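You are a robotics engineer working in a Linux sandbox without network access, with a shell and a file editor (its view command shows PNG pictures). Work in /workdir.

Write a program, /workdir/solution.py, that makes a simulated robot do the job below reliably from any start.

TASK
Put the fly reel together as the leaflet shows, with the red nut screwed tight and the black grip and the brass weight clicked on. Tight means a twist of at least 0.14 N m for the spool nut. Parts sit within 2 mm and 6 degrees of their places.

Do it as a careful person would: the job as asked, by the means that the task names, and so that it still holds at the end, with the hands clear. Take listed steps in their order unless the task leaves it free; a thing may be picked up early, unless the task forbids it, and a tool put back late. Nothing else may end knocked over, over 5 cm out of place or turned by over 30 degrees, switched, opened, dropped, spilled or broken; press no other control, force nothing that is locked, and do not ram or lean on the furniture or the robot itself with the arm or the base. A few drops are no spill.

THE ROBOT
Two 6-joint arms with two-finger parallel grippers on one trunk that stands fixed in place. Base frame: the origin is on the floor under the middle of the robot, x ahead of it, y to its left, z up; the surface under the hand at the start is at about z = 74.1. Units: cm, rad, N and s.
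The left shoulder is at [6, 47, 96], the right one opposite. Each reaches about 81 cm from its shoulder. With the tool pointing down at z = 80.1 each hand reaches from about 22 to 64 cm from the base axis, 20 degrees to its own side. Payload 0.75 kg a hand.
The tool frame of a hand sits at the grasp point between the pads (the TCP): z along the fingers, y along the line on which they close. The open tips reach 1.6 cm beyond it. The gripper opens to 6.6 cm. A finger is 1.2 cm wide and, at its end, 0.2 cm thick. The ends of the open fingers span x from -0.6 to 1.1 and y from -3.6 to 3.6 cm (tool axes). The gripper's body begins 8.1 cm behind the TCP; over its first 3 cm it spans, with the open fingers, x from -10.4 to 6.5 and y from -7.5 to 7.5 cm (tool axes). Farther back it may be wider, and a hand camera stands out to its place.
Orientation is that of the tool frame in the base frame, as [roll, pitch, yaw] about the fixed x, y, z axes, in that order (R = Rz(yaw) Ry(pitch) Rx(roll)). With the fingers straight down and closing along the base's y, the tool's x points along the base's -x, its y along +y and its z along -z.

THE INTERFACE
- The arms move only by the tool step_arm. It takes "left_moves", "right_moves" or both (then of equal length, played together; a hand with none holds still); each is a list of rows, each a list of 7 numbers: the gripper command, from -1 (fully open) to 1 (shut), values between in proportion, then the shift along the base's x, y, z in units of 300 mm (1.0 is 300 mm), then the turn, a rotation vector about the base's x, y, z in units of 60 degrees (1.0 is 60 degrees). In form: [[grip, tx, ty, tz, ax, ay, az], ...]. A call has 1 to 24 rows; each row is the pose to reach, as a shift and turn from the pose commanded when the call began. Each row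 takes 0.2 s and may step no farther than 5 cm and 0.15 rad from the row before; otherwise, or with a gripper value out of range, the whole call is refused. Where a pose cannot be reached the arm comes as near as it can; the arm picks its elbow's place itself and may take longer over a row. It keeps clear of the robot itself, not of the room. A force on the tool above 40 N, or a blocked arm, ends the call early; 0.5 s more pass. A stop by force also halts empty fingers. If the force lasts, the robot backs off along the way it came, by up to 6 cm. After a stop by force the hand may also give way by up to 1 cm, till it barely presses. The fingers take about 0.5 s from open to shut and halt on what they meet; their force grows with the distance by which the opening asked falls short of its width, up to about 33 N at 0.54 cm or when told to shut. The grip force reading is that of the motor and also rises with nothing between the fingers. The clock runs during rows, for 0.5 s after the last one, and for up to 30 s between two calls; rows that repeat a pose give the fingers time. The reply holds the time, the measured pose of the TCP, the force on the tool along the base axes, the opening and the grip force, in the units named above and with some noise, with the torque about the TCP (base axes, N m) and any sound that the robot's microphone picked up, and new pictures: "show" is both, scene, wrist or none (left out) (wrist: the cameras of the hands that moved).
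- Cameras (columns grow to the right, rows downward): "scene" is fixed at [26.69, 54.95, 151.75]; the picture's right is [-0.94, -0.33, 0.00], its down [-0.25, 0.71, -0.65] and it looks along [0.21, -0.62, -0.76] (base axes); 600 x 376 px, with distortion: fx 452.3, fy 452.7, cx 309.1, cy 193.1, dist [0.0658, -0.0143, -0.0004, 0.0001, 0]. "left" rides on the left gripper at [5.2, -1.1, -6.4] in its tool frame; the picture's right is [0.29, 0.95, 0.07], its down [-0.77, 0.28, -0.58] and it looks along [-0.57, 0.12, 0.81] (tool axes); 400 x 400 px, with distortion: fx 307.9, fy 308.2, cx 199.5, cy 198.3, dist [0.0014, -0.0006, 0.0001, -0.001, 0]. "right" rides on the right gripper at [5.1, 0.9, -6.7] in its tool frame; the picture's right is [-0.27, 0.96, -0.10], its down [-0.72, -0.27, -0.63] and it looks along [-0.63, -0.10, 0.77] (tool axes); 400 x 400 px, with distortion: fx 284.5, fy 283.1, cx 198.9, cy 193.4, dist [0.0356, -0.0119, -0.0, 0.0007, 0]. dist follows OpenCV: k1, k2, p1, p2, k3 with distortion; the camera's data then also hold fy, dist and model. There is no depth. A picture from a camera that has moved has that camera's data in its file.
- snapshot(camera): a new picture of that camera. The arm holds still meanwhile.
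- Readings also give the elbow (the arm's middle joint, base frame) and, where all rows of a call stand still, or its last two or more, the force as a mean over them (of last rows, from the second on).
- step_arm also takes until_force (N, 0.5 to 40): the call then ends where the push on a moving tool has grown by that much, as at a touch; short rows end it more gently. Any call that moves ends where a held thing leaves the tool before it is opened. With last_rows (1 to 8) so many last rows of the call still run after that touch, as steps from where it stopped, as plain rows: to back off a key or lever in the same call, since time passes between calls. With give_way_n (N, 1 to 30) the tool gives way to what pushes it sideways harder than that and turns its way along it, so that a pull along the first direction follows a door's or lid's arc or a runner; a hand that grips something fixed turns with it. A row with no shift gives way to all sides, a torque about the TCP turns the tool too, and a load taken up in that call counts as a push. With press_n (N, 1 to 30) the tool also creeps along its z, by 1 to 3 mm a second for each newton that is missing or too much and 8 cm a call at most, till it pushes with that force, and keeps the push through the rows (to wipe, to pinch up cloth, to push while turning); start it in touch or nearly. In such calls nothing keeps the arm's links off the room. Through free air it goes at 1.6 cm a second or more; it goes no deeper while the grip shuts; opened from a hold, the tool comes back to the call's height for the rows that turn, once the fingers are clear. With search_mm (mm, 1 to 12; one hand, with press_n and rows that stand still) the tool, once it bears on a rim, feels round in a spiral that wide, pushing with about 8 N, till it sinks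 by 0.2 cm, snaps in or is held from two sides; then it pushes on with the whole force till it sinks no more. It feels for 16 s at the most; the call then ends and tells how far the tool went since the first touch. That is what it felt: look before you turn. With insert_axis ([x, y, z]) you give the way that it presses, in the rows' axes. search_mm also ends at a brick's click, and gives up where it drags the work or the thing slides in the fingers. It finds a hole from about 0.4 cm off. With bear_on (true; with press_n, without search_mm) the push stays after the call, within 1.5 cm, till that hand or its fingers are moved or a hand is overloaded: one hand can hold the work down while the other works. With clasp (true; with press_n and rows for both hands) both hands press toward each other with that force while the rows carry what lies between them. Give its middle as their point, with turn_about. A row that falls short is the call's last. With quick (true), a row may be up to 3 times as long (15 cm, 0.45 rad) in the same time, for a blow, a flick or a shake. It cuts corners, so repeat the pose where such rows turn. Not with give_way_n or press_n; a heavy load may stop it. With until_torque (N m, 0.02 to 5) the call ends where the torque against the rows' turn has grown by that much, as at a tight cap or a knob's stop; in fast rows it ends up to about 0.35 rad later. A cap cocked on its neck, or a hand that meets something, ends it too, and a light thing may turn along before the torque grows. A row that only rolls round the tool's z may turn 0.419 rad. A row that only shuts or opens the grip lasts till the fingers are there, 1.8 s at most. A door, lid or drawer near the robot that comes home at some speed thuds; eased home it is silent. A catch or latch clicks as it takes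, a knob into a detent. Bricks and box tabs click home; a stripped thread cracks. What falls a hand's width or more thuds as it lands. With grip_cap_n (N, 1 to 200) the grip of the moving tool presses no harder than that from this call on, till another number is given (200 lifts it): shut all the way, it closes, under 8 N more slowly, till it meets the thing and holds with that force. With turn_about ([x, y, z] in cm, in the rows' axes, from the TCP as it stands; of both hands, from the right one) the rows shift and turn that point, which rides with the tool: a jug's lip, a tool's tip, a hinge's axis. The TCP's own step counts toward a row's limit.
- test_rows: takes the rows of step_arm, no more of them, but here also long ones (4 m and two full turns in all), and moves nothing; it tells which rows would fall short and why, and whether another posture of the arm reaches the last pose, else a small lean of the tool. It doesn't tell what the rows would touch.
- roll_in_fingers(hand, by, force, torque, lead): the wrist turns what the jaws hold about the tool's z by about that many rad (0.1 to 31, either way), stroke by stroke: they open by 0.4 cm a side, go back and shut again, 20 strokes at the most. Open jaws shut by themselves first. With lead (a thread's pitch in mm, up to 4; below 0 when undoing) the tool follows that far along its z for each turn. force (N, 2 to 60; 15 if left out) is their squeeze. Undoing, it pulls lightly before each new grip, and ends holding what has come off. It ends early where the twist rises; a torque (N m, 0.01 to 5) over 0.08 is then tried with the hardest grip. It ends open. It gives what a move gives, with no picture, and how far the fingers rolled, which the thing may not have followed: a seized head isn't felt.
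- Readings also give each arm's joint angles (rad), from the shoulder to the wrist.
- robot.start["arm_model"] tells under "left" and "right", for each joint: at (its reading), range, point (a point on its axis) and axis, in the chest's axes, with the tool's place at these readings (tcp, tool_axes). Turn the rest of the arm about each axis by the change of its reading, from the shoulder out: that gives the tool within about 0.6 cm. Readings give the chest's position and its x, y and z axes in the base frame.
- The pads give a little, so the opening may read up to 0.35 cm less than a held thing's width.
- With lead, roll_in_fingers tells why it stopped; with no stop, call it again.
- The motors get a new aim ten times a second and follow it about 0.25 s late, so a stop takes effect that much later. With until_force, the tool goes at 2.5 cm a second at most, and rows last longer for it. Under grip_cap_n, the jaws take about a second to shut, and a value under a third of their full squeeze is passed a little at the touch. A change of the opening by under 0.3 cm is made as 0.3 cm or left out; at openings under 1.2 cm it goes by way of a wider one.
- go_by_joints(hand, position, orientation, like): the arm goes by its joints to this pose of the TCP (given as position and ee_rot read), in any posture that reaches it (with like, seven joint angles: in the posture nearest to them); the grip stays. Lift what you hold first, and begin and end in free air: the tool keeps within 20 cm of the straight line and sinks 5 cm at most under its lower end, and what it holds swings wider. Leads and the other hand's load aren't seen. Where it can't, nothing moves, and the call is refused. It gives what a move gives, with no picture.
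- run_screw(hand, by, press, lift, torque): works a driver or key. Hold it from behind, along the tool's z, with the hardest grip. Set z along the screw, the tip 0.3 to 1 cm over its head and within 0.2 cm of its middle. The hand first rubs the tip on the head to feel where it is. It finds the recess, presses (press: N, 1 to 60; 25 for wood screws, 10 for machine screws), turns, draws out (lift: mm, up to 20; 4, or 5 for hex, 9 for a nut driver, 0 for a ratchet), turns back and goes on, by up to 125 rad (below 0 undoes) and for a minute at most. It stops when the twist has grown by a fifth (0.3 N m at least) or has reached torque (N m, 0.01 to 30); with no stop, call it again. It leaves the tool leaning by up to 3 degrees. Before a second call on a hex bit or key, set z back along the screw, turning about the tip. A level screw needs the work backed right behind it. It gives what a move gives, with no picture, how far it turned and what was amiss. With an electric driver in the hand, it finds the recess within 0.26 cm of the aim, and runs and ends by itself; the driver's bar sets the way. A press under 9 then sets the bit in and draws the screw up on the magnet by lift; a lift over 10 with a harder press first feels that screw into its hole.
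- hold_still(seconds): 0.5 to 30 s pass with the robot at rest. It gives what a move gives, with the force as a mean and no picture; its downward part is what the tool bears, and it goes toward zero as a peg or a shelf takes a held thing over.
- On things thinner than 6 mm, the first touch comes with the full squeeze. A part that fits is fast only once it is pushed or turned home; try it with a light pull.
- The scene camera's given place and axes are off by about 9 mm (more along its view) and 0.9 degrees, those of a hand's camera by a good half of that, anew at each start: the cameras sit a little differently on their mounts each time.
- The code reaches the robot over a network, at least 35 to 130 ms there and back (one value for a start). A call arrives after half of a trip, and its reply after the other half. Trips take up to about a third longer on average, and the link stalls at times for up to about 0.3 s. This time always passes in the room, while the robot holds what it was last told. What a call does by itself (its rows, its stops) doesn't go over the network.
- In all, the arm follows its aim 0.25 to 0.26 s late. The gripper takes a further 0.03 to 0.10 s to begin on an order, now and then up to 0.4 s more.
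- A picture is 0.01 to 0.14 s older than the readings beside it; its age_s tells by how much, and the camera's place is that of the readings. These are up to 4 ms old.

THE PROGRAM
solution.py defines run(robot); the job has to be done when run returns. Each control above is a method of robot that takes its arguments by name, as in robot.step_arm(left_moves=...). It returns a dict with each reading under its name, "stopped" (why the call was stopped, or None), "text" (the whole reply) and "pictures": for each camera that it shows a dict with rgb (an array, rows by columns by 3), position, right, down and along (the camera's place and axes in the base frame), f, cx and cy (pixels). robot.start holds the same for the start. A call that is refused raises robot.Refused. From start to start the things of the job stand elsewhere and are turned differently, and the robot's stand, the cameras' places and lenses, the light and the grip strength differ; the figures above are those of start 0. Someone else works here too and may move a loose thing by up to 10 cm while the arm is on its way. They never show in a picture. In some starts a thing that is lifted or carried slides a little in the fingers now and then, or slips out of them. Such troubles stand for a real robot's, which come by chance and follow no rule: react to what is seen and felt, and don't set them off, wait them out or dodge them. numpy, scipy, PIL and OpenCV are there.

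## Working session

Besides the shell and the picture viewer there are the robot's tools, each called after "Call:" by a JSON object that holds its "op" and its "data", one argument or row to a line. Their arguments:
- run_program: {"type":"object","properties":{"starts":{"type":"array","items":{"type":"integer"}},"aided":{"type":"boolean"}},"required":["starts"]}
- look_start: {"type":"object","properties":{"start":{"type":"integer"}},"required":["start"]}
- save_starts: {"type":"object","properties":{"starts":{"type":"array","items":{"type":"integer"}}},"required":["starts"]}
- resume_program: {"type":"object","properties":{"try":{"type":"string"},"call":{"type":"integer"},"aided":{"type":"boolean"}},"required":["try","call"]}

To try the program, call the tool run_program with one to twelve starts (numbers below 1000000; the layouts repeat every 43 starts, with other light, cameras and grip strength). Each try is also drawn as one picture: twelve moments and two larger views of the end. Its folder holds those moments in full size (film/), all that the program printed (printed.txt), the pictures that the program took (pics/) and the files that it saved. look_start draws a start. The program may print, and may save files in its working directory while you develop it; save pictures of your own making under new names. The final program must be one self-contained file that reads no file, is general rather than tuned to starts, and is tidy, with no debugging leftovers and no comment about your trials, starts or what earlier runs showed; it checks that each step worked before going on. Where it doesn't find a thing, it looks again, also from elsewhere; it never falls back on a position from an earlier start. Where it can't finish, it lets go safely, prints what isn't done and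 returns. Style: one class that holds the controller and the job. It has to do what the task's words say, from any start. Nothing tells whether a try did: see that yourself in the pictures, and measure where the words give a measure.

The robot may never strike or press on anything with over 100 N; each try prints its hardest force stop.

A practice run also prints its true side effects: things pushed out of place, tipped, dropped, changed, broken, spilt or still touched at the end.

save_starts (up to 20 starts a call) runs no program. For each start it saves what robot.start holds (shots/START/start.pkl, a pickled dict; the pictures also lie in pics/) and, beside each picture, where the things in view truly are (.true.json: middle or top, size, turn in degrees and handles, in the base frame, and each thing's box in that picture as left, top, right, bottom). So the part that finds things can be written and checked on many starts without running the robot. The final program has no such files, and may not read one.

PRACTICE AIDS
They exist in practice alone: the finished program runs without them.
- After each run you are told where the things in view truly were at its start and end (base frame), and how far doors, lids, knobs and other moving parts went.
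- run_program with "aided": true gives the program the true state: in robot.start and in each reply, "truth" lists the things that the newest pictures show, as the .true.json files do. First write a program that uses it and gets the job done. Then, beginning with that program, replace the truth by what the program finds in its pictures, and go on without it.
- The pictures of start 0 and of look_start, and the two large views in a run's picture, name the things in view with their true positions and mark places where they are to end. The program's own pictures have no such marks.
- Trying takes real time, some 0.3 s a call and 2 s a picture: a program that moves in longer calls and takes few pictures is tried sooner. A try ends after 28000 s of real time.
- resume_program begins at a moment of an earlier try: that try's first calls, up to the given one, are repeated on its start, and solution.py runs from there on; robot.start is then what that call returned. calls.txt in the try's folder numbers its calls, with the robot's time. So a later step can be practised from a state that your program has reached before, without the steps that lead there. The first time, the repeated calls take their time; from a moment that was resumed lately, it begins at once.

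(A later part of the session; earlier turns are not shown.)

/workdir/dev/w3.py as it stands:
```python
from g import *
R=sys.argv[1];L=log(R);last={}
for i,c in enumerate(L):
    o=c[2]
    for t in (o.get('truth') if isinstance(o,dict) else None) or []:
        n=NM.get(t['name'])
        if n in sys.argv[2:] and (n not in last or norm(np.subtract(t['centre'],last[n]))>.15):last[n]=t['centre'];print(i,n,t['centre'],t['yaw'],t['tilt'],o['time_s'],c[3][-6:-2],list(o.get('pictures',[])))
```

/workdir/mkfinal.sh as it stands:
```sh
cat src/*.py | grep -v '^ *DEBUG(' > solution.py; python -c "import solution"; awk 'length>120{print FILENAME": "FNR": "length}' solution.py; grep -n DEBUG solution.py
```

Call:
{"op": "run_program", "data": {
  "starts": [37,36,9,19,2,6,11,15,20,27],
  "aided": true
}}

```text
start 37: the program ran to its end; ended at 1721 s after 802 calls; force stops 0; side effects: none; picture: runs/033_start37/film.png
truly, at the start (base frame, cm): reel frame middle [47.6, 1.9, 76.8], turned -87.0 degrees; cork washer middle [51.4, 22.9, 75.6], turned -70.0 degrees; click gear middle [45.5, 19.9, 75.7], turned -49.0 degrees; ball bearing middle [33.9, 22.9, 74.5], turned 51.0 degrees; line spool middle [57.0, -20.4, 76.0], turned -172.0 degrees; spool nut middle [59.9, -8.4, 74.6], turned 57.0 degrees; crank grip middle [34.0, -2.7, 74.8], turned -57.0 degrees; counterweight middle [57.1, 9.8, 74.5], turned 115.0 degrees; washer rest middle [45.2, 20.1, 74.7], turned -70.0 degrees; rubber work mat middle [46.3, 1.9, 73.8], turned -87.0 degrees
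truly, at the end (base frame, cm): reel frame middle [40.5, -8.4, 76.8], turned -101.0 degrees; line spool middle [39.7, -8.2, 77.4], turned -102.0 degrees; spool nut middle [39.8, -8.2, 79.7], turned 121.0 degrees; crank grip middle [39.0, -11.7, 79.1], turned -35.0 degrees; counterweight middle [40.5, -4.7, 78.3], turned 55.0 degrees; washer rest middle [45.2, 20.1, 74.7], turned -70.0 degrees
The reel is put together.
cpu 266 calls 802

start 36: the program ran to its end; ended at 1213 s after 397 calls; force stops 0; side effects: none; picture: runs/033_start36/film.png
truly, at the start (base frame, cm): reel frame middle [32.9, -3.4, 76.3], turned -93.0 degrees; cork washer middle [27.1, 18.8, 75.1], turned -115.0 degrees; click gear middle [33.3, 16.7, 75.1], turned 75.0 degrees; ball bearing middle [36.7, 21.9, 74.0], turned 8.0 degrees; line spool middle [31.0, -19.9, 75.5], turned -161.0 degrees; spool nut middle [19.6, -11.4, 74.1], turned 151.0 degrees; crank grip middle [43.0, -19.0, 74.2], turned 63.0 degrees; washer rest middle [33.1, 16.9, 74.1], turned 76.0 degrees; rubber work mat middle [31.7, -3.3, 73.2], turned -93.0 degrees; fly reel leaflet middle [62.4, -18.9, 86.3], turned -83.0 degrees
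truly, at the end (base frame, cm): reel frame middle [31.2, -4.6, 76.3], turned -107.0 degrees; cork washer middle [33.8, -1.8, 76.0], turned -49.0 degrees; click gear middle [33.3, 16.7, 75.1], turned 75.0 degrees; ball bearing middle [36.7, 21.9, 74.0], turned 8.0 degrees; line spool middle [31.0, -19.9, 75.5], turned -161.0 degrees; spool nut middle [19.6, -11.4, 74.1], turned 151.0 degrees; crank grip middle [40.1, -16.0, 74.7], turned 144.0 degrees; washer rest middle [33.1, 16.9, 74.1], turned 76.0 degrees; fly reel leaflet middle [62.4, -18.9, 86.3], turned -83.0 degrees
Not done: washer, gear, bearing, spool, nut, grip, weight
cpu 335 calls 397

start 9: the program ran to its end; ended at 1620 s after 736 calls; force stops 0; side effects: none; picture: runs/033_start9/film.png
truly, at the start (base frame, cm): reel frame middle [41.6, 4.0, 77.4], turned -87.0 degrees; cork washer middle [34.7, 22.7, 76.2], turned -84.0 degrees; click gear middle [41.6, 21.6, 76.3], turned -113.0 degrees; ball bearing middle [28.8, 19.8, 75.1], turned 178.0 degrees; line spool middle [46.3, -14.0, 76.6], turned -112.0 degrees; spool nut middle [27.0, 14.4, 75.2], turned -131.0 degrees; crank grip middle [29.3, -19.1, 75.4], turned 43.0 degrees; counterweight middle [57.4, -2.9, 74.8], turned -4.0 degrees; rubber work mat middle [40.3, 3.9, 74.4], turned -87.0 degrees; washer rest middle [41.4, 21.2, 75.3], turned 77.0 degrees
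truly, at the end (base frame, cm): reel frame middle [39.8, 7.7, 77.4], turned -92.0 degrees; line spool middle [39.0, 7.8, 78.0], turned -92.0 degrees; spool nut middle [39.0, 7.8, 80.3], turned -147.0 degrees; crank grip middle [38.9, 4.2, 79.7], turned 68.0 degrees; counterweight middle [39.2, 11.4, 78.9], turned 96.0 degrees; washer rest middle [41.4, 21.2, 75.3], turned 77.0 degrees
The reel is put together.
cpu 279 calls 736

start 19: the program ran to its end; ended at 1418 s after 675 calls; force stops 0; side effects: none; picture: runs/033_start19/film.png
truly, at the start (base frame, cm): reel frame middle [43.0, 3.6, 77.3], turned -82.0 degrees; cork washer middle [45.9, 23.5, 76.1], turned 86.0 degrees; click gear middle [39.4, 24.1, 76.1], turned -100.0 degrees; ball bearing middle [41.2, 18.0, 75.0], turned -6.0 degrees; line spool middle [37.1, -25.1, 76.4], turned -100.0 degrees; spool nut middle [52.8, 5.3, 75.1], turned -126.0 degrees; crank grip middle [31.4, -8.9, 75.2], turned -140.0 degrees; counterweight middle [41.8, -11.4, 75.0], turned -95.0 degrees; rubber work mat middle [41.7, 3.4, 74.2], turned -82.0 degrees; washer rest middle [39.4, 24.1, 75.1], turned -95.0 degrees
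truly, at the end (base frame, cm): reel frame middle [35.5, 3.1, 77.3], turned -113.0 degrees; line spool middle [34.8, 3.4, 77.8], turned -114.0 degrees; spool nut middle [34.8, 3.4, 80.1], turned 149.0 degrees; crank grip middle [33.3, 0.1, 79.6], turned -76.0 degrees; counterweight middle [36.2, 6.7, 78.7], turned 3.0 degrees; washer rest middle [39.4, 24.1, 75.1], turned -95.0 degrees
The reel is put together.
cpu 206 calls 675

start 2: the program ran to its end; ended at 2239 s after 781 calls; force stops 0; side effects: none; picture: runs/033_start2/film.png
truly, at the start (base frame, cm): reel frame middle [42.0, 0.9, 76.3], turned -83.0 degrees; cork washer middle [45.5, 22.0, 75.1], turned 111.0 degrees; click gear middle [39.3, 20.0, 75.2], turned 121.0 degrees; ball bearing middle [23.9, 0.7, 73.7], turned -2.0 degrees; line spool middle [47.8, -24.0, 75.5], turned 3.0 degrees; spool nut middle [51.7, -3.2, 74.1], turned 103.0 degrees; crank grip middle [31.4, -14.2, 74.2], turned 17.0 degrees; counterweight middle [46.0, -12.4, 74.0], turned 30.0 degrees; washer rest middle [39.4, 19.7, 74.2], turned -69.0 degrees; rubber work mat middle [40.7, 0.8, 73.3], turned -83.0 degrees; fly reel leaflet middle [69.2, 3.9, 86.4], turned -84.0 degrees
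truly, at the end (base frame, cm): reel frame middle [34.0, -3.2, 76.3], turned -91.0 degrees; cork washer middle [33.2, -3.2, 74.0], turned 141.0 degrees; click gear middle [36.3, 0.0, 75.6], turned 138.0 degrees; ball bearing middle [23.9, 0.7, 73.7], turned -2.0 degrees; line spool middle [47.8, -24.0, 75.5], turned 3.0 degrees; spool nut middle [51.7, -3.2, 74.1], turned 103.0 degrees; crank grip middle [31.5, -14.5, 74.2], turned -62.0 degrees; counterweight middle [46.0, -12.4, 74.0], turned 30.0 degrees; washer rest middle [39.4, 19.7, 74.2], turned -69.0 degrees
Not done: gear, bearing, spool, nut, grip, weight
cpu 570 calls 781

start 6: the program ran to its end; ended at 1263 s after 628 calls; force stops 0; side effects: none; picture: runs/033_start6/film.png
truly, at the start (base frame, cm): reel frame middle [47.4, 3.0, 77.6], turned -89.0 degrees; cork washer middle [40.0, 23.4, 76.3], turned -130.0 degrees; click gear middle [46.1, 20.6, 76.4], turned -109.0 degrees; ball bearing middle [36.3, 7.4, 75.2], turned -31.0 degrees; line spool middle [50.5, -18.9, 76.7], turned 171.0 degrees; spool nut middle [40.1, -28.8, 75.0], turned -6.0 degrees; crank grip middle [28.4, -12.7, 75.2], turned 8.0 degrees; counterweight middle [49.0, -4.7, 75.2], turned 165.0 degrees; washer rest middle [46.1, 20.6, 75.4], turned 66.0 degrees; rubber work mat middle [46.1, 2.9, 74.5], turned -89.0 degrees; fly reel leaflet middle [77.3, -2.3, 87.6], turned -104.0 degrees
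truly, at the end (base frame, cm): reel frame middle [39.4, -7.3, 77.6], turned -94.0 degrees; washer rest middle [46.1, 20.6, 75.4], turned 66.0 degrees
The reel is put together.
cpu 147 calls 628

start 11: the program ran to its end; ended at 1651 s after 758 calls; force stops 0; side effects: none; picture: runs/033_start11/film.png
truly, at the start (base frame, cm): reel frame middle [37.4, 0.3, 76.5], turned -96.0 degrees; cork washer middle [32.6, 15.9, 75.3], turned -91.0 degrees; click gear middle [38.8, 17.9, 75.3], turned 107.0 degrees; ball bearing middle [27.6, -12.9, 74.2], turned -99.0 degrees; line spool middle [36.6, -28.5, 75.6], turned 25.0 degrees; spool nut middle [37.1, -14.5, 74.3], turned -19.0 degrees; crank grip middle [43.6, -14.1, 74.4], turned -173.0 degrees; counterweight middle [33.8, -40.1, 73.9], turned -126.0 degrees; rubber work mat middle [36.2, 0.4, 73.4], turned -96.0 degrees; washer rest middle [38.8, 17.9, 74.3], turned 108.0 degrees; fly reel leaflet middle [64.7, -16.8, 86.6], turned -94.0 degrees
truly, at the end (base frame, cm): reel frame middle [31.0, 2.2, 76.5], turned -99.0 degrees; line spool middle [30.3, 2.4, 77.1], turned -97.0 degrees; spool nut middle [30.3, 2.3, 79.3], turned -87.0 degrees; crank grip middle [29.9, -1.2, 78.8], turned 82.0 degrees; counterweight middle [30.8, 5.9, 78.0], turned -85.0 degrees; washer rest middle [38.8, 17.9, 74.3], turned 108.0 degrees; fly reel leaflet middle [64.7, -16.8, 86.6], turned -94.0 degrees
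The reel is put together.
cpu 251 calls 758

start 15: the program ran to its end; ended at 975 s after 318 calls; force stops 0; side effects: none; picture: runs/033_start15/film.png
truly, at the start (base frame, cm): reel frame middle [44.5, -0.6, 77.9], turned -94.0 degrees; cork washer middle [52.9, 18.2, 76.7], turned -79.0 degrees; click gear middle [45.8, 18.9, 76.7], turned 87.0 degrees; ball bearing middle [36.6, -10.3, 75.6], turned 97.0 degrees; line spool middle [40.3, -26.6, 77.1], turned 77.0 degrees; spool nut middle [54.2, 0.4, 75.7], turned 29.0 degrees; crank grip middle [32.8, -15.8, 75.8], turned -172.0 degrees; counterweight middle [52.6, -22.2, 75.6], turned -173.0 degrees; rubber work mat middle [43.3, -0.5, 74.8], turned -94.0 degrees; washer rest middle [46.1, 18.9, 75.7], turned -96.0 degrees
truly, at the end (base frame, cm): reel frame middle [40.1, 1.5, 77.9], turned -78.0 degrees; cork washer middle [40.4, 5.6, 77.6], turned -12.0 degrees; click gear middle [45.8, 18.9, 76.7], turned 87.0 degrees; ball bearing middle [36.6, -10.3, 75.6], turned 97.0 degrees; line spool middle [40.3, -26.6, 77.1], turned 77.0 degrees; crank grip middle [32.8, -15.4, 75.8], turned 109.0 degrees; washer rest middle [46.1, 18.9, 75.7], turned -96.0 degrees
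Not done: washer, gear, bearing, spool, nut, grip, weight
cpu 261 calls 318

start 20: the program ran to its end; ended at 1024 s after 347 calls; force stops 0; side effects: none; picture: runs/033_start20/film.png
truly, at the start (base frame, cm): reel frame middle [42.6, -4.7, 76.5], turned -92.0 degrees; cork washer middle [36.9, 13.8, 75.3], turned -104.0 degrees; click gear middle [44.2, 12.9, 75.4], turned -94.0 degrees; ball bearing middle [50.6, 6.2, 74.2], turned 2.0 degrees; line spool middle [46.6, -26.7, 75.7], turned -13.0 degrees; spool nut middle [38.3, -28.6, 74.3], turned 96.0 degrees; crank grip middle [29.2, -30.9, 74.4], turned -68.0 degrees; counterweight middle [57.7, -7.0, 73.9], turned 110.0 degrees; rubber work mat middle [41.3, -4.7, 73.5], turned -92.0 degrees; washer rest middle [43.9, 13.0, 74.4], turned 85.0 degrees; fly reel leaflet middle [71.8, -4.1, 86.6], turned -91.0 degrees
truly, at the end (base frame, cm): reel frame middle [33.0, -5.1, 76.5], turned -106.0 degrees; cork washer middle [35.3, -1.9, 76.2], turned -47.0 degrees; click gear middle [44.2, 12.9, 75.4], turned -94.0 degrees; ball bearing middle [50.6, 6.2, 74.2], turned 2.0 degrees; line spool middle [44.1, -17.3, 75.7], turned -9.0 degrees; spool nut middle [38.3, -28.6, 74.3], turned 96.0 degrees; crank grip middle [31.6, -27.2, 75.0], turned -66.0 degrees; counterweight middle [57.7, -7.0, 73.9], turned 110.0 degrees; washer rest middle [43.9, 13.0, 74.4], turned 85.0 degrees
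Not done: washer, gear, bearing, spool, nut, grip, weight
cpu 238 calls 347

start 27: the program ran to its end; ended at 1976 s after 805 calls; force stops 0; side effects: none; picture: runs/033_start27/film.png
truly, at the start (base frame, cm): reel frame middle [44.6, 7.2, 77.5], turned -96.0 degrees; cork washer middle [40.1, 29.2, 76.3], turned 68.0 degrees; click gear middle [46.7, 28.3, 76.4], turned 69.0 degrees; ball bearing middle [56.3, 9.0, 75.2], turned -28.0 degrees; line spool middle [44.7, -12.5, 76.7], turned 54.0 degrees; spool nut middle [31.6, 16.7, 75.3], turned -79.0 degrees; crank grip middle [31.0, -14.1, 75.5], turned -146.0 degrees; counterweight middle [61.7, -3.8, 74.9], turned -103.0 degrees; rubber work mat middle [43.4, 7.3, 74.5], turned -96.0 degrees; washer rest middle [46.5, 28.7, 75.4], turned 86.0 degrees
truly, at the end (base frame, cm): reel frame middle [37.8, 4.3, 77.5], turned -99.0 degrees; line spool middle [37.1, 4.4, 78.1], turned -100.0 degrees; spool nut middle [37.1, 4.4, 80.4], turned 134.0 degrees; counterweight middle [61.7, -3.8, 74.9], turned -103.0 degrees; washer rest middle [46.5, 28.7, 75.4], turned 86.0 degrees; camp lantern middle [51.8, -80.0, 97.7], turned -104.0 degrees; rubber work mat middle [43.4, 7.3, 74.5], turned -96.0 degrees
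Not done: grip, weight
cpu 367 calls 805
```

```bash
cd /workdir && sh mkfinal.sh; for d in runs/033*/; do echo "== $d"; grep "TEST\|Setback" $d/debug.txt | uniq -c | tr -s ' ' | tr '\n' ';' | cut -c1-700; echo; done; for s in 36 15 20; do echo "=== $s"; grep -v " lower " runs/033_start$s/debug.txt | sed -n '/TESTDROP washer/,$p' | grep washer | head -14 | cut -c1-200; done
```

```text
== runs/033_start11/
 1 TESTPLAN [np.str_('washer'), np.str_('gear')]; 1 TESTDROP washer [31.88 5.93 83.69]; 1 Setback: test drop.; 1 TESTDROP gear [33.23 4.93 83.21]; 1 Setback: test drop.; 1 Setback: the spool is not where it was.;

== runs/033_start15/
 1 TESTPLAN [np.str_('nut'), np.str_('washer'), 'frame']; 1 TESTDROP frame [38.57 3.61 83.88]; 1 Setback: test drop.; 1 TESTDROP washer [41.58 5.96 84.42]; 1 Setback: test drop.; 1 Setback: the fingers missed the washer.; 3 Setback: the washer is nowhere to be seen.;

== runs/033_start19/
 1 TESTPLAN [np.str_('spool'), np.str_('nut')]; 1 TESTDROP spool [37.86 -2.52 86.81]; 1 Setback: test drop.; 1 TESTDROP nut [39.35 6.85 82.75]; 1 Setback: test drop.;

== runs/033_start2/
 1 TESTPLAN [np.str_('washer'), np.str_('gear')]; 1 TESTDROP washer [36.64 6.6 82.92]; 1 Setback: test drop.; 4 Setback: something keeps the fingers from the washer.; 1 TESTDROP gear [37.05 0.24 82.97]; 1 Setback: test drop.; 1 Setback: the fingers missed the gear.; 4 Setback: the gear is nowhere to be seen.;

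== runs/033_start20/
 1 TESTPLAN [np.str_('grip'), np.str_('washer'), 'frame']; 1 TESTDROP frame [33.68 -3.94 82.54]; 1 Setback: test drop.; 1 TESTDROP washer [35.11 -0.35 82.8 ]; 1 Setback: test drop.; 1 Setback: the fingers missed the washer.; 3 Setback: the washer is nowhere to be seen.;

== runs/033_start27/
 1 TESTPLAN [np.str_('weight'), np.str_('grip'), 'frame']; 1 TESTDROP frame [35.97 4.74 83.7 ]; 1 Setback: test drop.; 1 TESTDROP grip [36.08 1.7 87.02]; 1 Setback: test drop.; 1 Setback: the grip is not where it was.; 4 Setback: the grip is nowhere to be seen.;

== runs/033_start36/
 1 TESTPLAN [np.str_('spool'), np.str_('washer'), 'frame']; 1 TESTDROP washer [32.97 0.73 83.02]; 1 Setback: test drop.; 1 Setback: the fingers missed the washer.; 4 Setback: the washer is nowhere to be seen.;

== runs/033_start37/
 1 TESTPLAN [np.str_('grip'), np.str_('weight'), 'frame']; 1 TESTDROP frame [42.36 -3.97 83.01]; 1 Setback: test drop.; 1 TESTDROP grip [37.07 -3.08 84.67]; 1 Setback: test drop.; 1 TESTDROP weight [39.69 -4.4 82.96]; 1 Setback: test drop.;

== runs/033_start6/
 1 TESTPLAN [np.str_('spool'), np.str_('bearing')]; 1 TESTDROP bearing [ 41.26 -13.32 82.24]; 1 Setback: test drop.; 1 TESTDROP spool [ 44.05 -13.26 86.42]; 1 Setback: test drop.;

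== runs/033_start9/
 1 TESTPLAN [np.str_('nut'), np.str_('grip'), 'frame']; 1 TESTDROP frame [39.79 7.86 83.57]; 1 Setback: test drop.; 1 TESTDROP nut [37.86 8.61 84.94]; 1 Setback: test drop.; 1 TESTDROP grip [37.29 3.28 85.74]; 1 Setback: test drop.;

=== 36
TESTDROP washer [32.97  0.73 83.02]
90 gauge washer -0.48 [0.14 0.11 1.66] [ 1.45 -0.81] [-0.04  0.08  0.17] | TRUE washer [ 0.38 -3.38  0.7 ] tilt 2/24
109 washer [[0.29, 0.26, 25.82, 18.2, 73.58, 1.0], [0.24, 0.3, 27.85, -32.16, 73.14, 1.0], [0.26, 0.28, 26.36, 20.17, 73.7, 1.0]]
109 washer [[0.29, 0.26, 25.82, 18.2, 73.58, 1.0], [0.24, 0.3, 27.85, -32.16, 73.14, 1.0], [0.26, 0.28, 26.36, 20.17, 73.7, 1.0]]
109 | TRUE washer [-6.48 18.2  -1.32] tilt 0/24
112 locate washer 0.10 | TRUE washer [-6.56 18.2  -2.04] tilt 0/24
131 washer [[0.26, 0.31, 26.0, 19.84, 73.81, 1.0], [0.24, 0.24, 37.74, -32.73, 73.29, 1.0], [0.23, 0.21, 19.55, -12.23, 74.35, 1.0]]
131 washer [[0.26, 0.31, 26.0, 19.84, 73.81, 1.0], [0.24, 0.24, 37.74, -32.73, 73.29, 1.0], [0.21, 0.24, 24.14, 26.61, 73.07, 1.0]]
131 | TRUE washer [-6.3  19.84 -1.09] tilt 0/24
135 locate washer 0.24 | TRUE washer [-6.01 20.08 -1.01] tilt 0/24
140 washer [[0.65, 0.86, 32.78, 0.13, 74.88, 0.92], [0.6, 0.84, 32.76, 0.13, 74.88, 0.92], [0.52, 0.86, 32.77, 0.13, 74.88, 0.92]]
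140 | TRUE washer [ 0.48  0.13 -0.02] tilt 24/24
142 locate washer 0.82 | TRUE washer [ 0.43  0.09 -0.1 ] tilt 23/24
142 plan washer 19.03 left [33.49  0.31 75.83] [-0.39 -0.1  -0.92] [32.8  -2.35 75.36] [-0.14 -0.5  -0.85]
=== 15
TESTDROP washer [41.58  5.96 84.42]
77 gauge washer -0.11 [0.11 0.42 3.84] [ 0.18 -0.3 ] [0.01 0.14 0.31] | TRUE washer [-2.37 -2.46  2.75] tilt 0/24
96 washer [[0.34, 0.25, 39.04, 18.3, 75.07, 1.0], [0.33, 0.26, 39.01, 18.23, 75.28, 1.0], [0.29, 0.28, 38.55, 17.88, 76.17, 1.0]]
96 washer [[0.34, 0.25, 39.04, 18.3, 75.07, 1.0], [0.33, 0.26, 39.01, 18.23, 75.28, 1.0], [0.29, 0.28, 38.55, 17.88, 76.17, 1.0]]
96 | TRUE washer [-2.36 12.3  -1.43] tilt 0/24
99 locate washer 0.14 | TRUE washer [-2.56 12.36 -1.06] tilt 0/24
118 washer [[0.22, 0.26, 48.05, -30.61, 74.68, 1.0], [0.28, 0.19, 39.01, 20.38, 74.66, 1.0], [0.25, 0.2, 39.21, 20.59, 75.28, 1.0]]
118 washer [[0.22, 0.26, 48.05, -30.61, 74.68, 1.0], [0.28, 0.19, 39.01, 20.38, 74.66, 1.0], [0.25, 0.2, 39.21, 20.59, 75.28, 1.0]]
118 | TRUE washer [  6.65 -36.61  -1.82] tilt 0/24
120 locate washer 0.16 | TRUE washer [  6.75 -36.69  -2.12] tilt 0/24
126 washer [[0.63, 0.82, 41.45, 5.55, 76.27, 0.92], [0.61, 0.82, 41.45, 5.55, 76.26, 0.92], [0.6, 0.8, 41.43, 5.51, 75.6, 1.0]]
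126 | TRUE washer [ 0.05 -0.45 -0.23] tilt 23/24
128 locate washer 0.83 | TRUE washer [ 0.06 -0.36 -0.32] tilt 21/24
128 plan washer 24.43 left [41.76  5.57 77.43] [-0.01  0.   -1.  ] [38.77  4.24 77.07] [-0.06 -0.21 -0.98]
=== 20
TESTDROP washer [35.11 -0.35 82.8 ]
103 gauge washer -0.48 [ 0.05 -0.05  4.11] [ 0.02 -0.31] [ 0.   -0.04  0.11] | TRUE washer [-1.74 -2.64  2.93] tilt 0/24
124 washer [[0.26, 0.3, 39.02, -28.86, 73.16, 1.0], [0.28, 0.28, 35.79, 13.06, 74.33, 1.0], [0.27, 0.28, 35.77, 13.07, 74.33, 1.0]]
124 washer [[0.28, 0.28, 35.79, 13.06, 74.33, 1.0], [0.27, 0.28, 35.77, 13.07, 74.33, 1.0], [0.26, 0.26, 35.78, 15.21, 73.57, 1.0]]
124 | TRUE washer [ 0.19 14.36 -0.77] tilt 0/24
126 locate washer 0.21 | TRUE washer [-0.01 14.28 -0.96] tilt 0/24
146 washer [[0.26, 0.25, 36.17, 15.17, 73.89, 1.0], [0.25, 0.26, 39.14, -28.43, 74.05, 1.0], [0.25, 0.24, 36.15, 15.18, 73.86, 1.0]]
146 washer [[0.26, 0.25, 36.17, 15.17, 73.89, 1.0], [0.25, 0.24, 36.15, 15.18, 73.86, 1.0], [0.23, 0.26, 30.67, -33.12, 73.1, 1.0]]
146 | TRUE washer [ 0.57 16.47 -1.21] tilt 0/24
149 locate washer 0.17 | TRUE washer [ 0.28 16.39 -1.19] tilt 0/24
154 washer [[0.66, 0.81, 35.12, -0.8, 74.78, 0.91], [0.57, 0.79, 35.12, -0.79, 74.79, 0.91], [0.5, 0.82, 35.12, -0.8, 74.78, 0.91]]
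154 | TRUE washer [-0.48  0.5  -0.32] tilt 24/24
156 locate washer 0.75 | TRUE washer [-0.51  0.49 -0.29] tilt 24/24
156 plan washer 19.75 left [34.96 -0.65 76.08] [ 0.25 -0.25 -0.93] [33.51 -3.68 75.63] [ 0.45 -0.26 -0.85]
```

```bash
cd /workdir && for s in 36 15 20; do echo "=== $s"; grep -v " lower " runs/033_start$s/debug.txt | sed -n '/TESTDROP washer/,$p' | grep "washer\|pick\|Setb" | sed -n '15,36p' | cut -c1-170; (cd dev; python w3.py 033_start$s washer | tail -3); done
```

```text
=== 36
142 plan washer 19.03 left [33.49  0.31 75.83] [-0.39 -0.1  -0.92] [32.8  -2.35 75.36] [-0.14 -0.5  -0.85]
142 move washer 19.01 right [32.22  0.41 75.94] [ 0.22 -0.12 -0.97] [ 39.06 -26.25  74.54] [ 0.37 -0.21 -0.9 ]
145 track washer 0.95 [0.97] [-0.    0.05  0.  ] | TRUE washer [ 0.43  0.14 -0.1 ] tilt 23/24
146 track washer 0.93 [0.97 1.  ] [-0.03 -0.02  0.  ] | TRUE washer [ 0.41  0.12 -0.1 ] tilt 23/24
147 track washer 0.96 [0.99 1.  ] [-0.01  0.    0.01] | TRUE washer [ 0.39  0.13 -0.09] tilt 23/24
149 pick [-0.03  0.04 -0.09]
150 grasp washer 0.78 29.50
Setback: the fingers missed the washer.
159 gauge washer -0.39 [ 0.09 -0.03  1.96] [0.75 0.15] [0.05 0.04 0.  ] | TRUE washer [-2.94 -2.52 -0.06] tilt 1/90
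179 washer [[0.24, 0.22, 40.42, 14.51, 73.68, 1.0], [0.23, 0.23, 37.85, -32.78, 73.05, 1.0], [0.23, 0.22, 19.38, -12.12, 73.88, 1.0]]
179 washer [[0.22, 0.25, 27.87, -32.16, 73.09, 1.0], [0.24, 0.22, 40.42, 14.51, 73.68, 1.0], [0.23, 0.23, 37.85, -32.78, 73.05, 1.0]]
179 | TRUE washer [ -5.93 -30.36  -2.91] tilt 0/90
181 locate washer 0.22 | TRUE washer [ -5.9  -30.44  -2.91] tilt 0/90
201 washer [[0.24, 0.22, 19.45, -12.09, 73.95, 1.0], [0.22, 0.22, 19.44, -12.09, 73.96, 1.0], [0.23, 0.17, 19.07, -10.7, 73.87, 1.0]]
201 washer [[0.22, 0.24, 37.91, -32.77, 73.07, 1.0], [0.21, 0.22, 33.99, 25.95, 73.13, 1.0], [0.22, 0.18, 17.93, -31.45, 73.58, 1.0]]
201 | TRUE washer [  4.11 -30.97  -2.93] tilt 0/90
203 locate washer 0.12 | TRUE washer [  4.13 -31.01  -3.13] tilt 0/90
208 washer [[0.12, 0.09, 35.99, -1.22, 75.25, 0.54], [0.1, 0.0, 21.12, -7.87, 73.31, 1.0]]
208 | TRUE washer [ 2.19  0.58 -0.75] tilt 57/90
211 locate washer 0.05 | TRUE washer [ 1.87 -0.96 -2.29] tilt 0/90
Setback: the washer is nowhere to be seen.
218 gauge washer -0.36 [ 0.05 -0.12  3.94] [-1.42  0.65] [0.04 0.1  0.09] | TRUE washer [-3.05 -2.46  1.91] tilt 2/90
82 washer [32.3, 0.0, 74.9] -67.0 24 261.2 ['put_on', 'fetch', 'travel', 'follow'] []
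150 washer [33.5, -1.2, 76.5] -42.0 95 467.2 ['move', 'pick', 'grasp', 'set_jaws'] []
153 washer [33.8, -1.8, 76.0] -49.0 90 469.9 ['run', 'attempt', 'let_go', 'set_jaws'] []
=== 15
128 plan washer 24.43 left [41.76  5.57 77.43] [-0.01  0.   -1.  ] [38.77  4.24 77.07] [-0.06 -0.21 -0.98]
128 move washer 25.52 left [41.76  5.57 77.43] [-0.01  0.   -1.  ] [45.5  11.52 76.15] [-0.06 -0.21 -0.98]
130 track washer 0.94 [0.96] [ 0.01 -0.12  0.  ] | TRUE washer [ 0.08 -0.48 -0.32] tilt 21/24
131 track washer 0.92 [0.95 0.99] [-0.02  0.04  0.  ] | TRUE washer [ 0.06 -0.44 -0.32] tilt 21/24
132 track washer 0.86 [0.98 0.93] [-0.01  0.01  0.  ] | TRUE washer [ 0.05 -0.44 -0.32] tilt 21/24
134 pick [ 0.12 -0.09  0.19]
135 grasp washer 0.86 32.90
Setback: the fingers missed the washer.
144 gauge washer -0.36 [-0.11 -0.02  2.26] [ 1.77 -0.29] [0.09 0.02 0.13] | TRUE washer [-1.05 -4.54  0.07] tilt 2/90
163 washer [[0.25, 0.29, 38.83, 20.33, 75.05, 1.0], [0.22, 0.29, 43.12, 28.46, 74.61, 1.0], [0.24, 0.26, 38.72, 19.97, 75.36, 1.0]]
163 washer [[0.25, 0.29, 38.83, 20.33, 75.05, 1.0], [0.22, 0.29, 43.12, 28.46, 74.61, 1.0], [0.24, 0.26, 38.72, 19.97, 75.36, 1.0]]
163 | TRUE washer [-1.57 14.73 -2.55] tilt 0/90
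166 locate washer 0.17 | TRUE washer [-1.26 14.52 -2.46] tilt 0/90
185 washer [[0.2, 0.27, 53.25, 27.61, 74.58, 1.0], [0.23, 0.24, 43.14, 28.46, 74.63, 1.0], [0.22, 0.2, 53.89, -1.08, 75.97, 1.0]]
185 washer [[0.2, 0.27, 53.25, 27.61, 74.58, 1.0], [0.23, 0.24, 43.14, 28.46, 74.63, 1.0], [0.22, 0.19, 34.24, 18.96, 74.45, 1.0]]
185 | TRUE washer [12.85 22.01 -3.02] tilt 0/90
188 locate washer 0.12 | TRUE washer [12.88 22.09 -3.22] tilt 0/90
192 washer [[0.14, 0.29, 40.43, 5.15, 77.23, 0.53], [0.14, 0.23, 40.48, 4.54, 76.13, 0.73], [0.14, 0.15, 39.86, 4.75, 76.38, 0.72]]
192 | TRUE washer [ 0.03 -0.45 -0.37] tilt 58/90
195 locate washer 0.21 | TRUE washer [ 0.77 -1.83 -1.46] tilt 43/90
Setback: the washer is nowhere to be seen.
202 gauge washer -0.36 [-0.12 -0.09  2.77] [-1.92 -0.65] [0.03 0.17 0.18] | TRUE washer [-1.12 -4.53  0.53] tilt 2/90
69 washer [41.4, 6.0, 76.5] -85.0 24 207.8 ['put_on', 'fetch', 'travel', 'follow'] []
135 washer [40.0, 5.8, 78.0] -11.0 89 404.0 ['move', 'pick', 'grasp', 'set_jaws'] []
137 washer [40.4, 5.5, 77.6] -11.0 90 405.9 ['run', 'attempt', 'let_go', 'set_jaws'] []
=== 20
156 plan washer 19.75 left [34.96 -0.65 76.08] [ 0.25 -0.25 -0.93] [33.51 -3.68 75.63] [ 0.45 -0.26 -0.85]
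156 move washer 17.52 right [34.59 -0.28 75.88] [ 0.25 -0.25 -0.93] [ 38.95 -13.43  74.46] [ 0.37 -0.37 -0.85]
159 track washer 0.88 [1.] [-0.05 -0.01  0.  ] | TRUE washer [-0.56  0.48 -0.28] tilt 24/24
160 track washer 0.93 [1. 1.] [0.01 0.02 0.01] | TRUE washer [-0.55  0.5  -0.28] tilt 24/24
161 track washer 0.94 [1. 1.] [0.01 0.01 0.01] | TRUE washer [-0.54  0.5  -0.27] tilt 24/24
161 pick [-0.06 -0.07 -0.08]
162 grasp washer 0.90 28.60
Setback: the fingers missed the washer.
171 gauge washer -0.39 [-0.01 -0.    1.04] [-1.22 -0.69] [0.08 0.07 0.11] | TRUE washer [-3.44 -2.53 -1.15] tilt 1/90
193 washer [[0.23, 0.24, 31.33, 25.56, 73.08, 1.0], [0.25, 0.22, 38.98, -28.89, 73.15, 1.0], [0.25, 0.21, 39.2, -28.43, 74.02, 1.0]]
193 washer [[0.23, 0.24, 31.33, 25.56, 73.08, 1.0], [0.22, 0.24, 41.24, 25.17, 73.08, 1.0], [0.23, 0.21, 30.7, -33.13, 72.98, 1.0]]
193 | TRUE washer [-3.97 27.46 -3.12] tilt 0/90
196 locate washer 0.18 | TRUE washer [-4.12 27.42 -3.08] tilt 0/90
215 washer [[0.28, 0.26, 39.17, -28.45, 74.01, 1.0], [0.24, 0.29, 39.14, -28.38, 74.21, 1.0], [0.24, 0.25, 30.68, -33.12, 73.03, 1.0]]
215 washer [[0.24, 0.25, 30.68, -33.12, 73.03, 1.0], [0.21, 0.27, 40.65, -33.47, 73.06, 1.0], [0.22, 0.23, 30.69, -33.11, 73.19, 1.0]]
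215 | TRUE washer [ -4.62 -31.22  -3.17] tilt 0/90
217 locate washer 0.22 | TRUE washer [ -4.53 -31.21  -3.08] tilt 0/90
221 washer [[0.15, 0.17, 22.87, -2.88, 74.21, 0.8], [0.12, 0.15, 34.31, -2.1, 75.92, 0.57], [0.13, 0.13, 25.41, -12.37, 73.3, 1.0]]
221 | TRUE washer [-12.43  -0.98  -1.99] tilt 37/90
223 locate washer 0.05 | TRUE washer [-11.83  -0.98  -2.78] tilt 0/90
Setback: the washer is nowhere to be seen.
231 gauge washer -0.35 [-0.11  0.15  4.48] [1.98 0.28] [0.13 0.11 0.18] | TRUE washer [-3.23 -2.48  2.27] tilt 2/90
95 washer [35.6, -1.3, 75.1] -132.0 24 275.8 ['put_on', 'fetch', 'travel', 'follow'] []
162 washer [35.8, -2.2, 76.7] -6.0 95 489.2 ['move', 'pick', 'grasp', 'set_jaws'] []
165 washer [35.3, -1.9, 76.2] -47.0 90 492.4 ['run', 'attempt', 'let_go', 'set_jaws'] []
```

```bash
cd /workdir && echo "=== 2"; grep -v " lower " runs/033_start2/debug.txt | sed -n '/TESTDROP washer/,$p' | grep "TEST\|locate\|plan\|move\|pick\|Setb\|grasp" | head -42 | cut -c1-170; echo "=== 27";  grep -v " lower " runs/033_start27/debug.txt | sed -n '/TESTDROP grip/,$p' | grep "grip\|pick\|Setb" | uniq | head -40 | cut -c1-190; cd dev; python w3.py 033_start27 grip | tail -4
```

```text
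=== 2
TESTDROP washer [36.64  6.6  82.92]
Setback: test drop.
78 move frame 1.99 right [33.78  3.4  78.66] [ 0.11  0.19 -0.98] [34.67 -4.37 78.71] [ 0.11  0.19 -0.98]
82 pick [ 0.   -0.04 -0.04]
83 grasp frame 0.70 29.20
100 locate washer -0.13 | TRUE washer [ 0.98  7.47 -1.1 ] tilt 0/23
123 locate washer 0.14 | TRUE washer [-2.76 17.88 -1.13] tilt 0/23
130 locate washer 0.80 | TRUE washer [ 0.59 -0.32  0.03] tilt 23/23
130 plan washer 18.67 right [36.45 -2.75 75.97] [ 0.28  0.28 -0.92] [34.39 -4.46 75.79] [-0. -0. -1.]
130 move washer 16.76 right [36.45 -2.75 75.97] [ 0.28  0.28 -0.92] [ 39.91 -16.04  74.88] [-0. -0. -1.]
138 pick [0.11 0.31 0.58]
Setback: something keeps the fingers from the washer.
170 locate washer 0.13 | TRUE washer [-3.74 19.25 -1.27] tilt 0/22
192 locate washer 0.20 | TRUE washer [ 4.56 31.52 -1.45] tilt 0/22
199 locate washer 0.80 | TRUE washer [ 0.59 -0.37 -0.05] tilt 17/22
199 plan washer 18.37 right [36.58 -2.58 75.7 ] [ 0.34  0.34 -0.87] [34.38 -4.33 75.69] [ 0.19  0.11 -0.98]
199 move washer 16.47 right [36.58 -2.58 75.7 ] [ 0.34  0.34 -0.87] [ 39.85 -16.33  74.79] [ 0.06  0.21 -0.98]
207 pick [0.15 0.21 0.58]
Setback: something keeps the fingers from the washer.
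239 locate washer 0.07 | TRUE washer [20.6  -3.04 -1.76] tilt 0/22
262 locate washer 0.15 | TRUE washer [-9.28 24.97 -1.35] tilt 0/22
268 locate washer 0.83 | TRUE washer [ 0.55 -0.34  0.07] tilt 21/22
268 plan washer 10.90 right [36.77 -2.32 75.85] [ 0.32  0.32 -0.89] [34.8  -3.9  75.76] [ 0.11  0.03 -0.99]
276 pick [0.04 0.28 0.43]
Setback: something keeps the fingers from the washer.
308 locate washer 0.18 | TRUE washer [-10.24  29.13  -1.56] tilt 0/21
330 locate washer 0.18 | TRUE washer [-5.84 29.7  -1.47] tilt 0/21
337 locate washer 0.85 | TRUE washer [ 0.59 -0.32  0.05] tilt 18/21
337 plan washer 13.84 right [37.04 -1.96 75.87] [ 0.29  0.29 -0.91] [35.02 -3.54 75.79] [ 0.11  0.03 -0.99]
337 move washer 11.12 right [37.04 -1.96 75.87] [ 0.29  0.29 -0.91] [ 34.94 -23.84  74.84] [-0.03  0.11 -0.99]
345 pick [0.08 0.21 0.48]
Setback: something keeps the fingers from the washer.
376 locate washer 0.13 | TRUE washer [  0.72 -28.33  -1.02] tilt 0/0
400 locate washer 0.18 | TRUE washer [ 9.68 31.54 -0.83] tilt 0/0
407 locate washer 0.82 | TRUE washer [ 0.62 -0.41  0.05] tilt 1/0
407 plan washer 28.46 right [37.42 -1.62 75.3 ] [ 0.3   0.3  -0.91] [35.35 -3.28 75.76] [ 0.41  0.11 -0.9 ]
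407 move washer 26.36 right [37.06 -1.98 75.06] [ 0.3   0.3  -0.91] [ 37.68 -20.89  74.63] [-0.11  0.41 -0.9 ]
415 pick [0.12 0.24 0.33]
416 grasp washer 4.47 29.30
432 locate washer 0.92 | TRUE washer [ 0.04 -0.25  0.2 ] tilt 0/0
432 plan washer 2.96 right [ 37.71 -19.98  75.05] [ 0.  0. -1.] [35.69 -2.78 75.76] [ 0.  0. -1.]
435 pick [-0.06 -0.07 -0.03]
=== 27
TESTDROP grip [36.08  1.7  87.02]
Setback: test drop.
494 gauge grip 0.11 [-0.04  0.06 -0.27] [-0.2  -1.62] [0.5  0.05 0.02] | TRUE grip [24.47 15.31 73.83] tilt 2/85
513 grip [[0.4, 0.15, 59.31, -4.33, 75.61, 0.07], [0.36, 0.18, 27.62, 35.3, 76.65, 0.07], [0.49, 0.04, 37.04, 30.69, 74.39, 0.07]]
513 | TRUE grip [47.61  9.97 70.21] tilt 86/85
518 locate grip 0.08 | TRUE grip [48.62  9.39 70.4 ] tilt 86/85
538 grip [[0.37, 0.18, 27.67, 35.54, 75.75, 0.07], [0.49, 0.0, 36.88, 30.78, 74.4, 0.07], [0.46, -0.03, 37.13, 29.9, 75.66, 0.07]]
538 | TRUE grip [15.97 49.84 70.35] tilt 86/85
542 locate grip 0.08 | TRUE grip [15.1  50.25 70.42] tilt 86/85
546 grip [[0.67, 0.31, 35.05, 6.15, 78.57, 0.07], [0.67, 0.28, 42.87, 5.01, 74.64, 0.07], [0.7, 0.16, 41.91, 5.35, 78.39, 0.07]]
546 | TRUE grip [23.35 20.45 73.17] tilt 86/85
549 locate grip 0.47 | TRUE grip [22.47 21.44 71.74] tilt 86/85
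549 plan grip inf left [32.81  8.52 77.01] [ 0.7  -0.71 -0.08] [36.3   0.82 81.92] [ 0. -0. -1.]
549 move grip 42.75 left [33.23  8.1  78.31] [ 0.25 -0.25 -0.94] [43.88 13.44 76.2 ] [-0.   -0.43 -0.9 ]
550 track grip 0.68 [0.45] [-0.81 -0.69  0.  ] | TRUE grip [21.66 20.74 71.74] tilt 86/85
551 track grip 0.62 [0.32 0.2 ] [0.19 0.39 0.  ] | TRUE grip [21.85 21.13 71.74] tilt 86/85
552 track grip 0.00 [0. 0.] [ 0.3  -0.12  0.  ] | TRUE grip [22.15 21.01 71.74] tilt 86/85
Setback: the grip is not where it was.
561 gauge grip 0.21 [0.02 0.   0.01] [-0.1   2.67] [0.48 0.12 0.3 ] | TRUE grip [24.57 14.99 74.16] tilt 3/85
581 grip [[0.47, 0.03, 36.75, 29.57, 75.65, 0.07], [0.51, -0.05, 37.29, 30.04, 75.27, 0.07]]
581 | TRUE grip [25.05 43.87 70.25] tilt 86/85
585 locate grip 0.14 | TRUE grip [26.41 43.51 70.24] tilt 86/85
605 grip [[0.27, 0.15, 37.14, 30.34, 74.66, 0.07], [0.21, 0.21, 67.45, -29.44, 74.61, 0.07], [0.2, 0.22, 64.58, 3.4, 74.7, 0.07]]
605 | TRUE grip [25.44 44.64 69.26] tilt 86/85
609 locate grip 0.02 | TRUE grip [26.64 43.4  69.19] tilt 87/85
613 grip [[0.83, 0.18, 42.64, 4.61, 78.87, 0.07], [0.56, 0.33, 42.81, 4.91, 75.94, 0.07], [0.66, 0.2, 42.26, 3.28, 79.04, 0.07]]
613 | TRUE grip [30.94 18.91 73.47] tilt 86/85
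616 locate grip 0.26 | TRUE grip [31.04 18.24 70.31] tilt 86/85
Setback: the grip is nowhere to be seen.
624 gauge grip 0.04 [-0.1  -0.   -0.26] [1.42 1.77] [0.1  0.01 0.12] | TRUE grip [24.61 15.07 73.88] tilt 2/85
643 grip [[0.18, 0.16, 28.19, -17.46, 75.82, 0.07], [0.17, 0.17, 64.68, 3.65, 74.8, 0.07], [0.17, 0.17, 63.38, 3.97, 75.93, 0.07]]
643 | TRUE grip [16.49 -3.16 70.42] tilt 86/85
646 locate grip 0.31 | TRUE grip [16.99 -3.26 69.73] tilt 88/85
666 grip [[0.16, 0.3, 40.63, 33.18, 76.68, 0.07], [0.15, 0.3, 40.98, 33.36, 75.72, 0.07], [0.16, 0.28, 39.52, 33.28, 76.72, 0.07]]
666 | TRUE grip [28.93 47.48 71.28] tilt 86/85
670 locate grip 0.10 | TRUE grip [28.23 47.81 70.56] tilt 86/85
674 grip [[0.55, 0.41, 36.38, 0.91, 75.56, 0.07], [0.63, 0.3, 42.68, 2.72, 75.56, 0.08], [0.55, 0.3, 42.89, 5.32, 75.94, 0.07]]
674 | TRUE grip [24.68 15.21 70.16] tilt 86/85
677 locate grip -inf
Setback: the grip is nowhere to be seen.
484 grip [34.4, 14.2, 80.1] -169.0 0 1002.5 ['fetch', 'pick', 'line', 'follow'] []
485 grip [36.1, 1.8, 85.5] -109.0 1 1005.8 ['put_on', 'fetch', 'travel', 'follow'] []
486 grip [25.9, -3.3, 75.2] 157.0 90 1007.8 ['put_on', 'fetch', 'travel', 'follow'] []
487 grip [11.7, -14.2, 5.4] -43.0 85 1009.0 ['put_on', 'fetch', 'travel', 'follow'] []
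```

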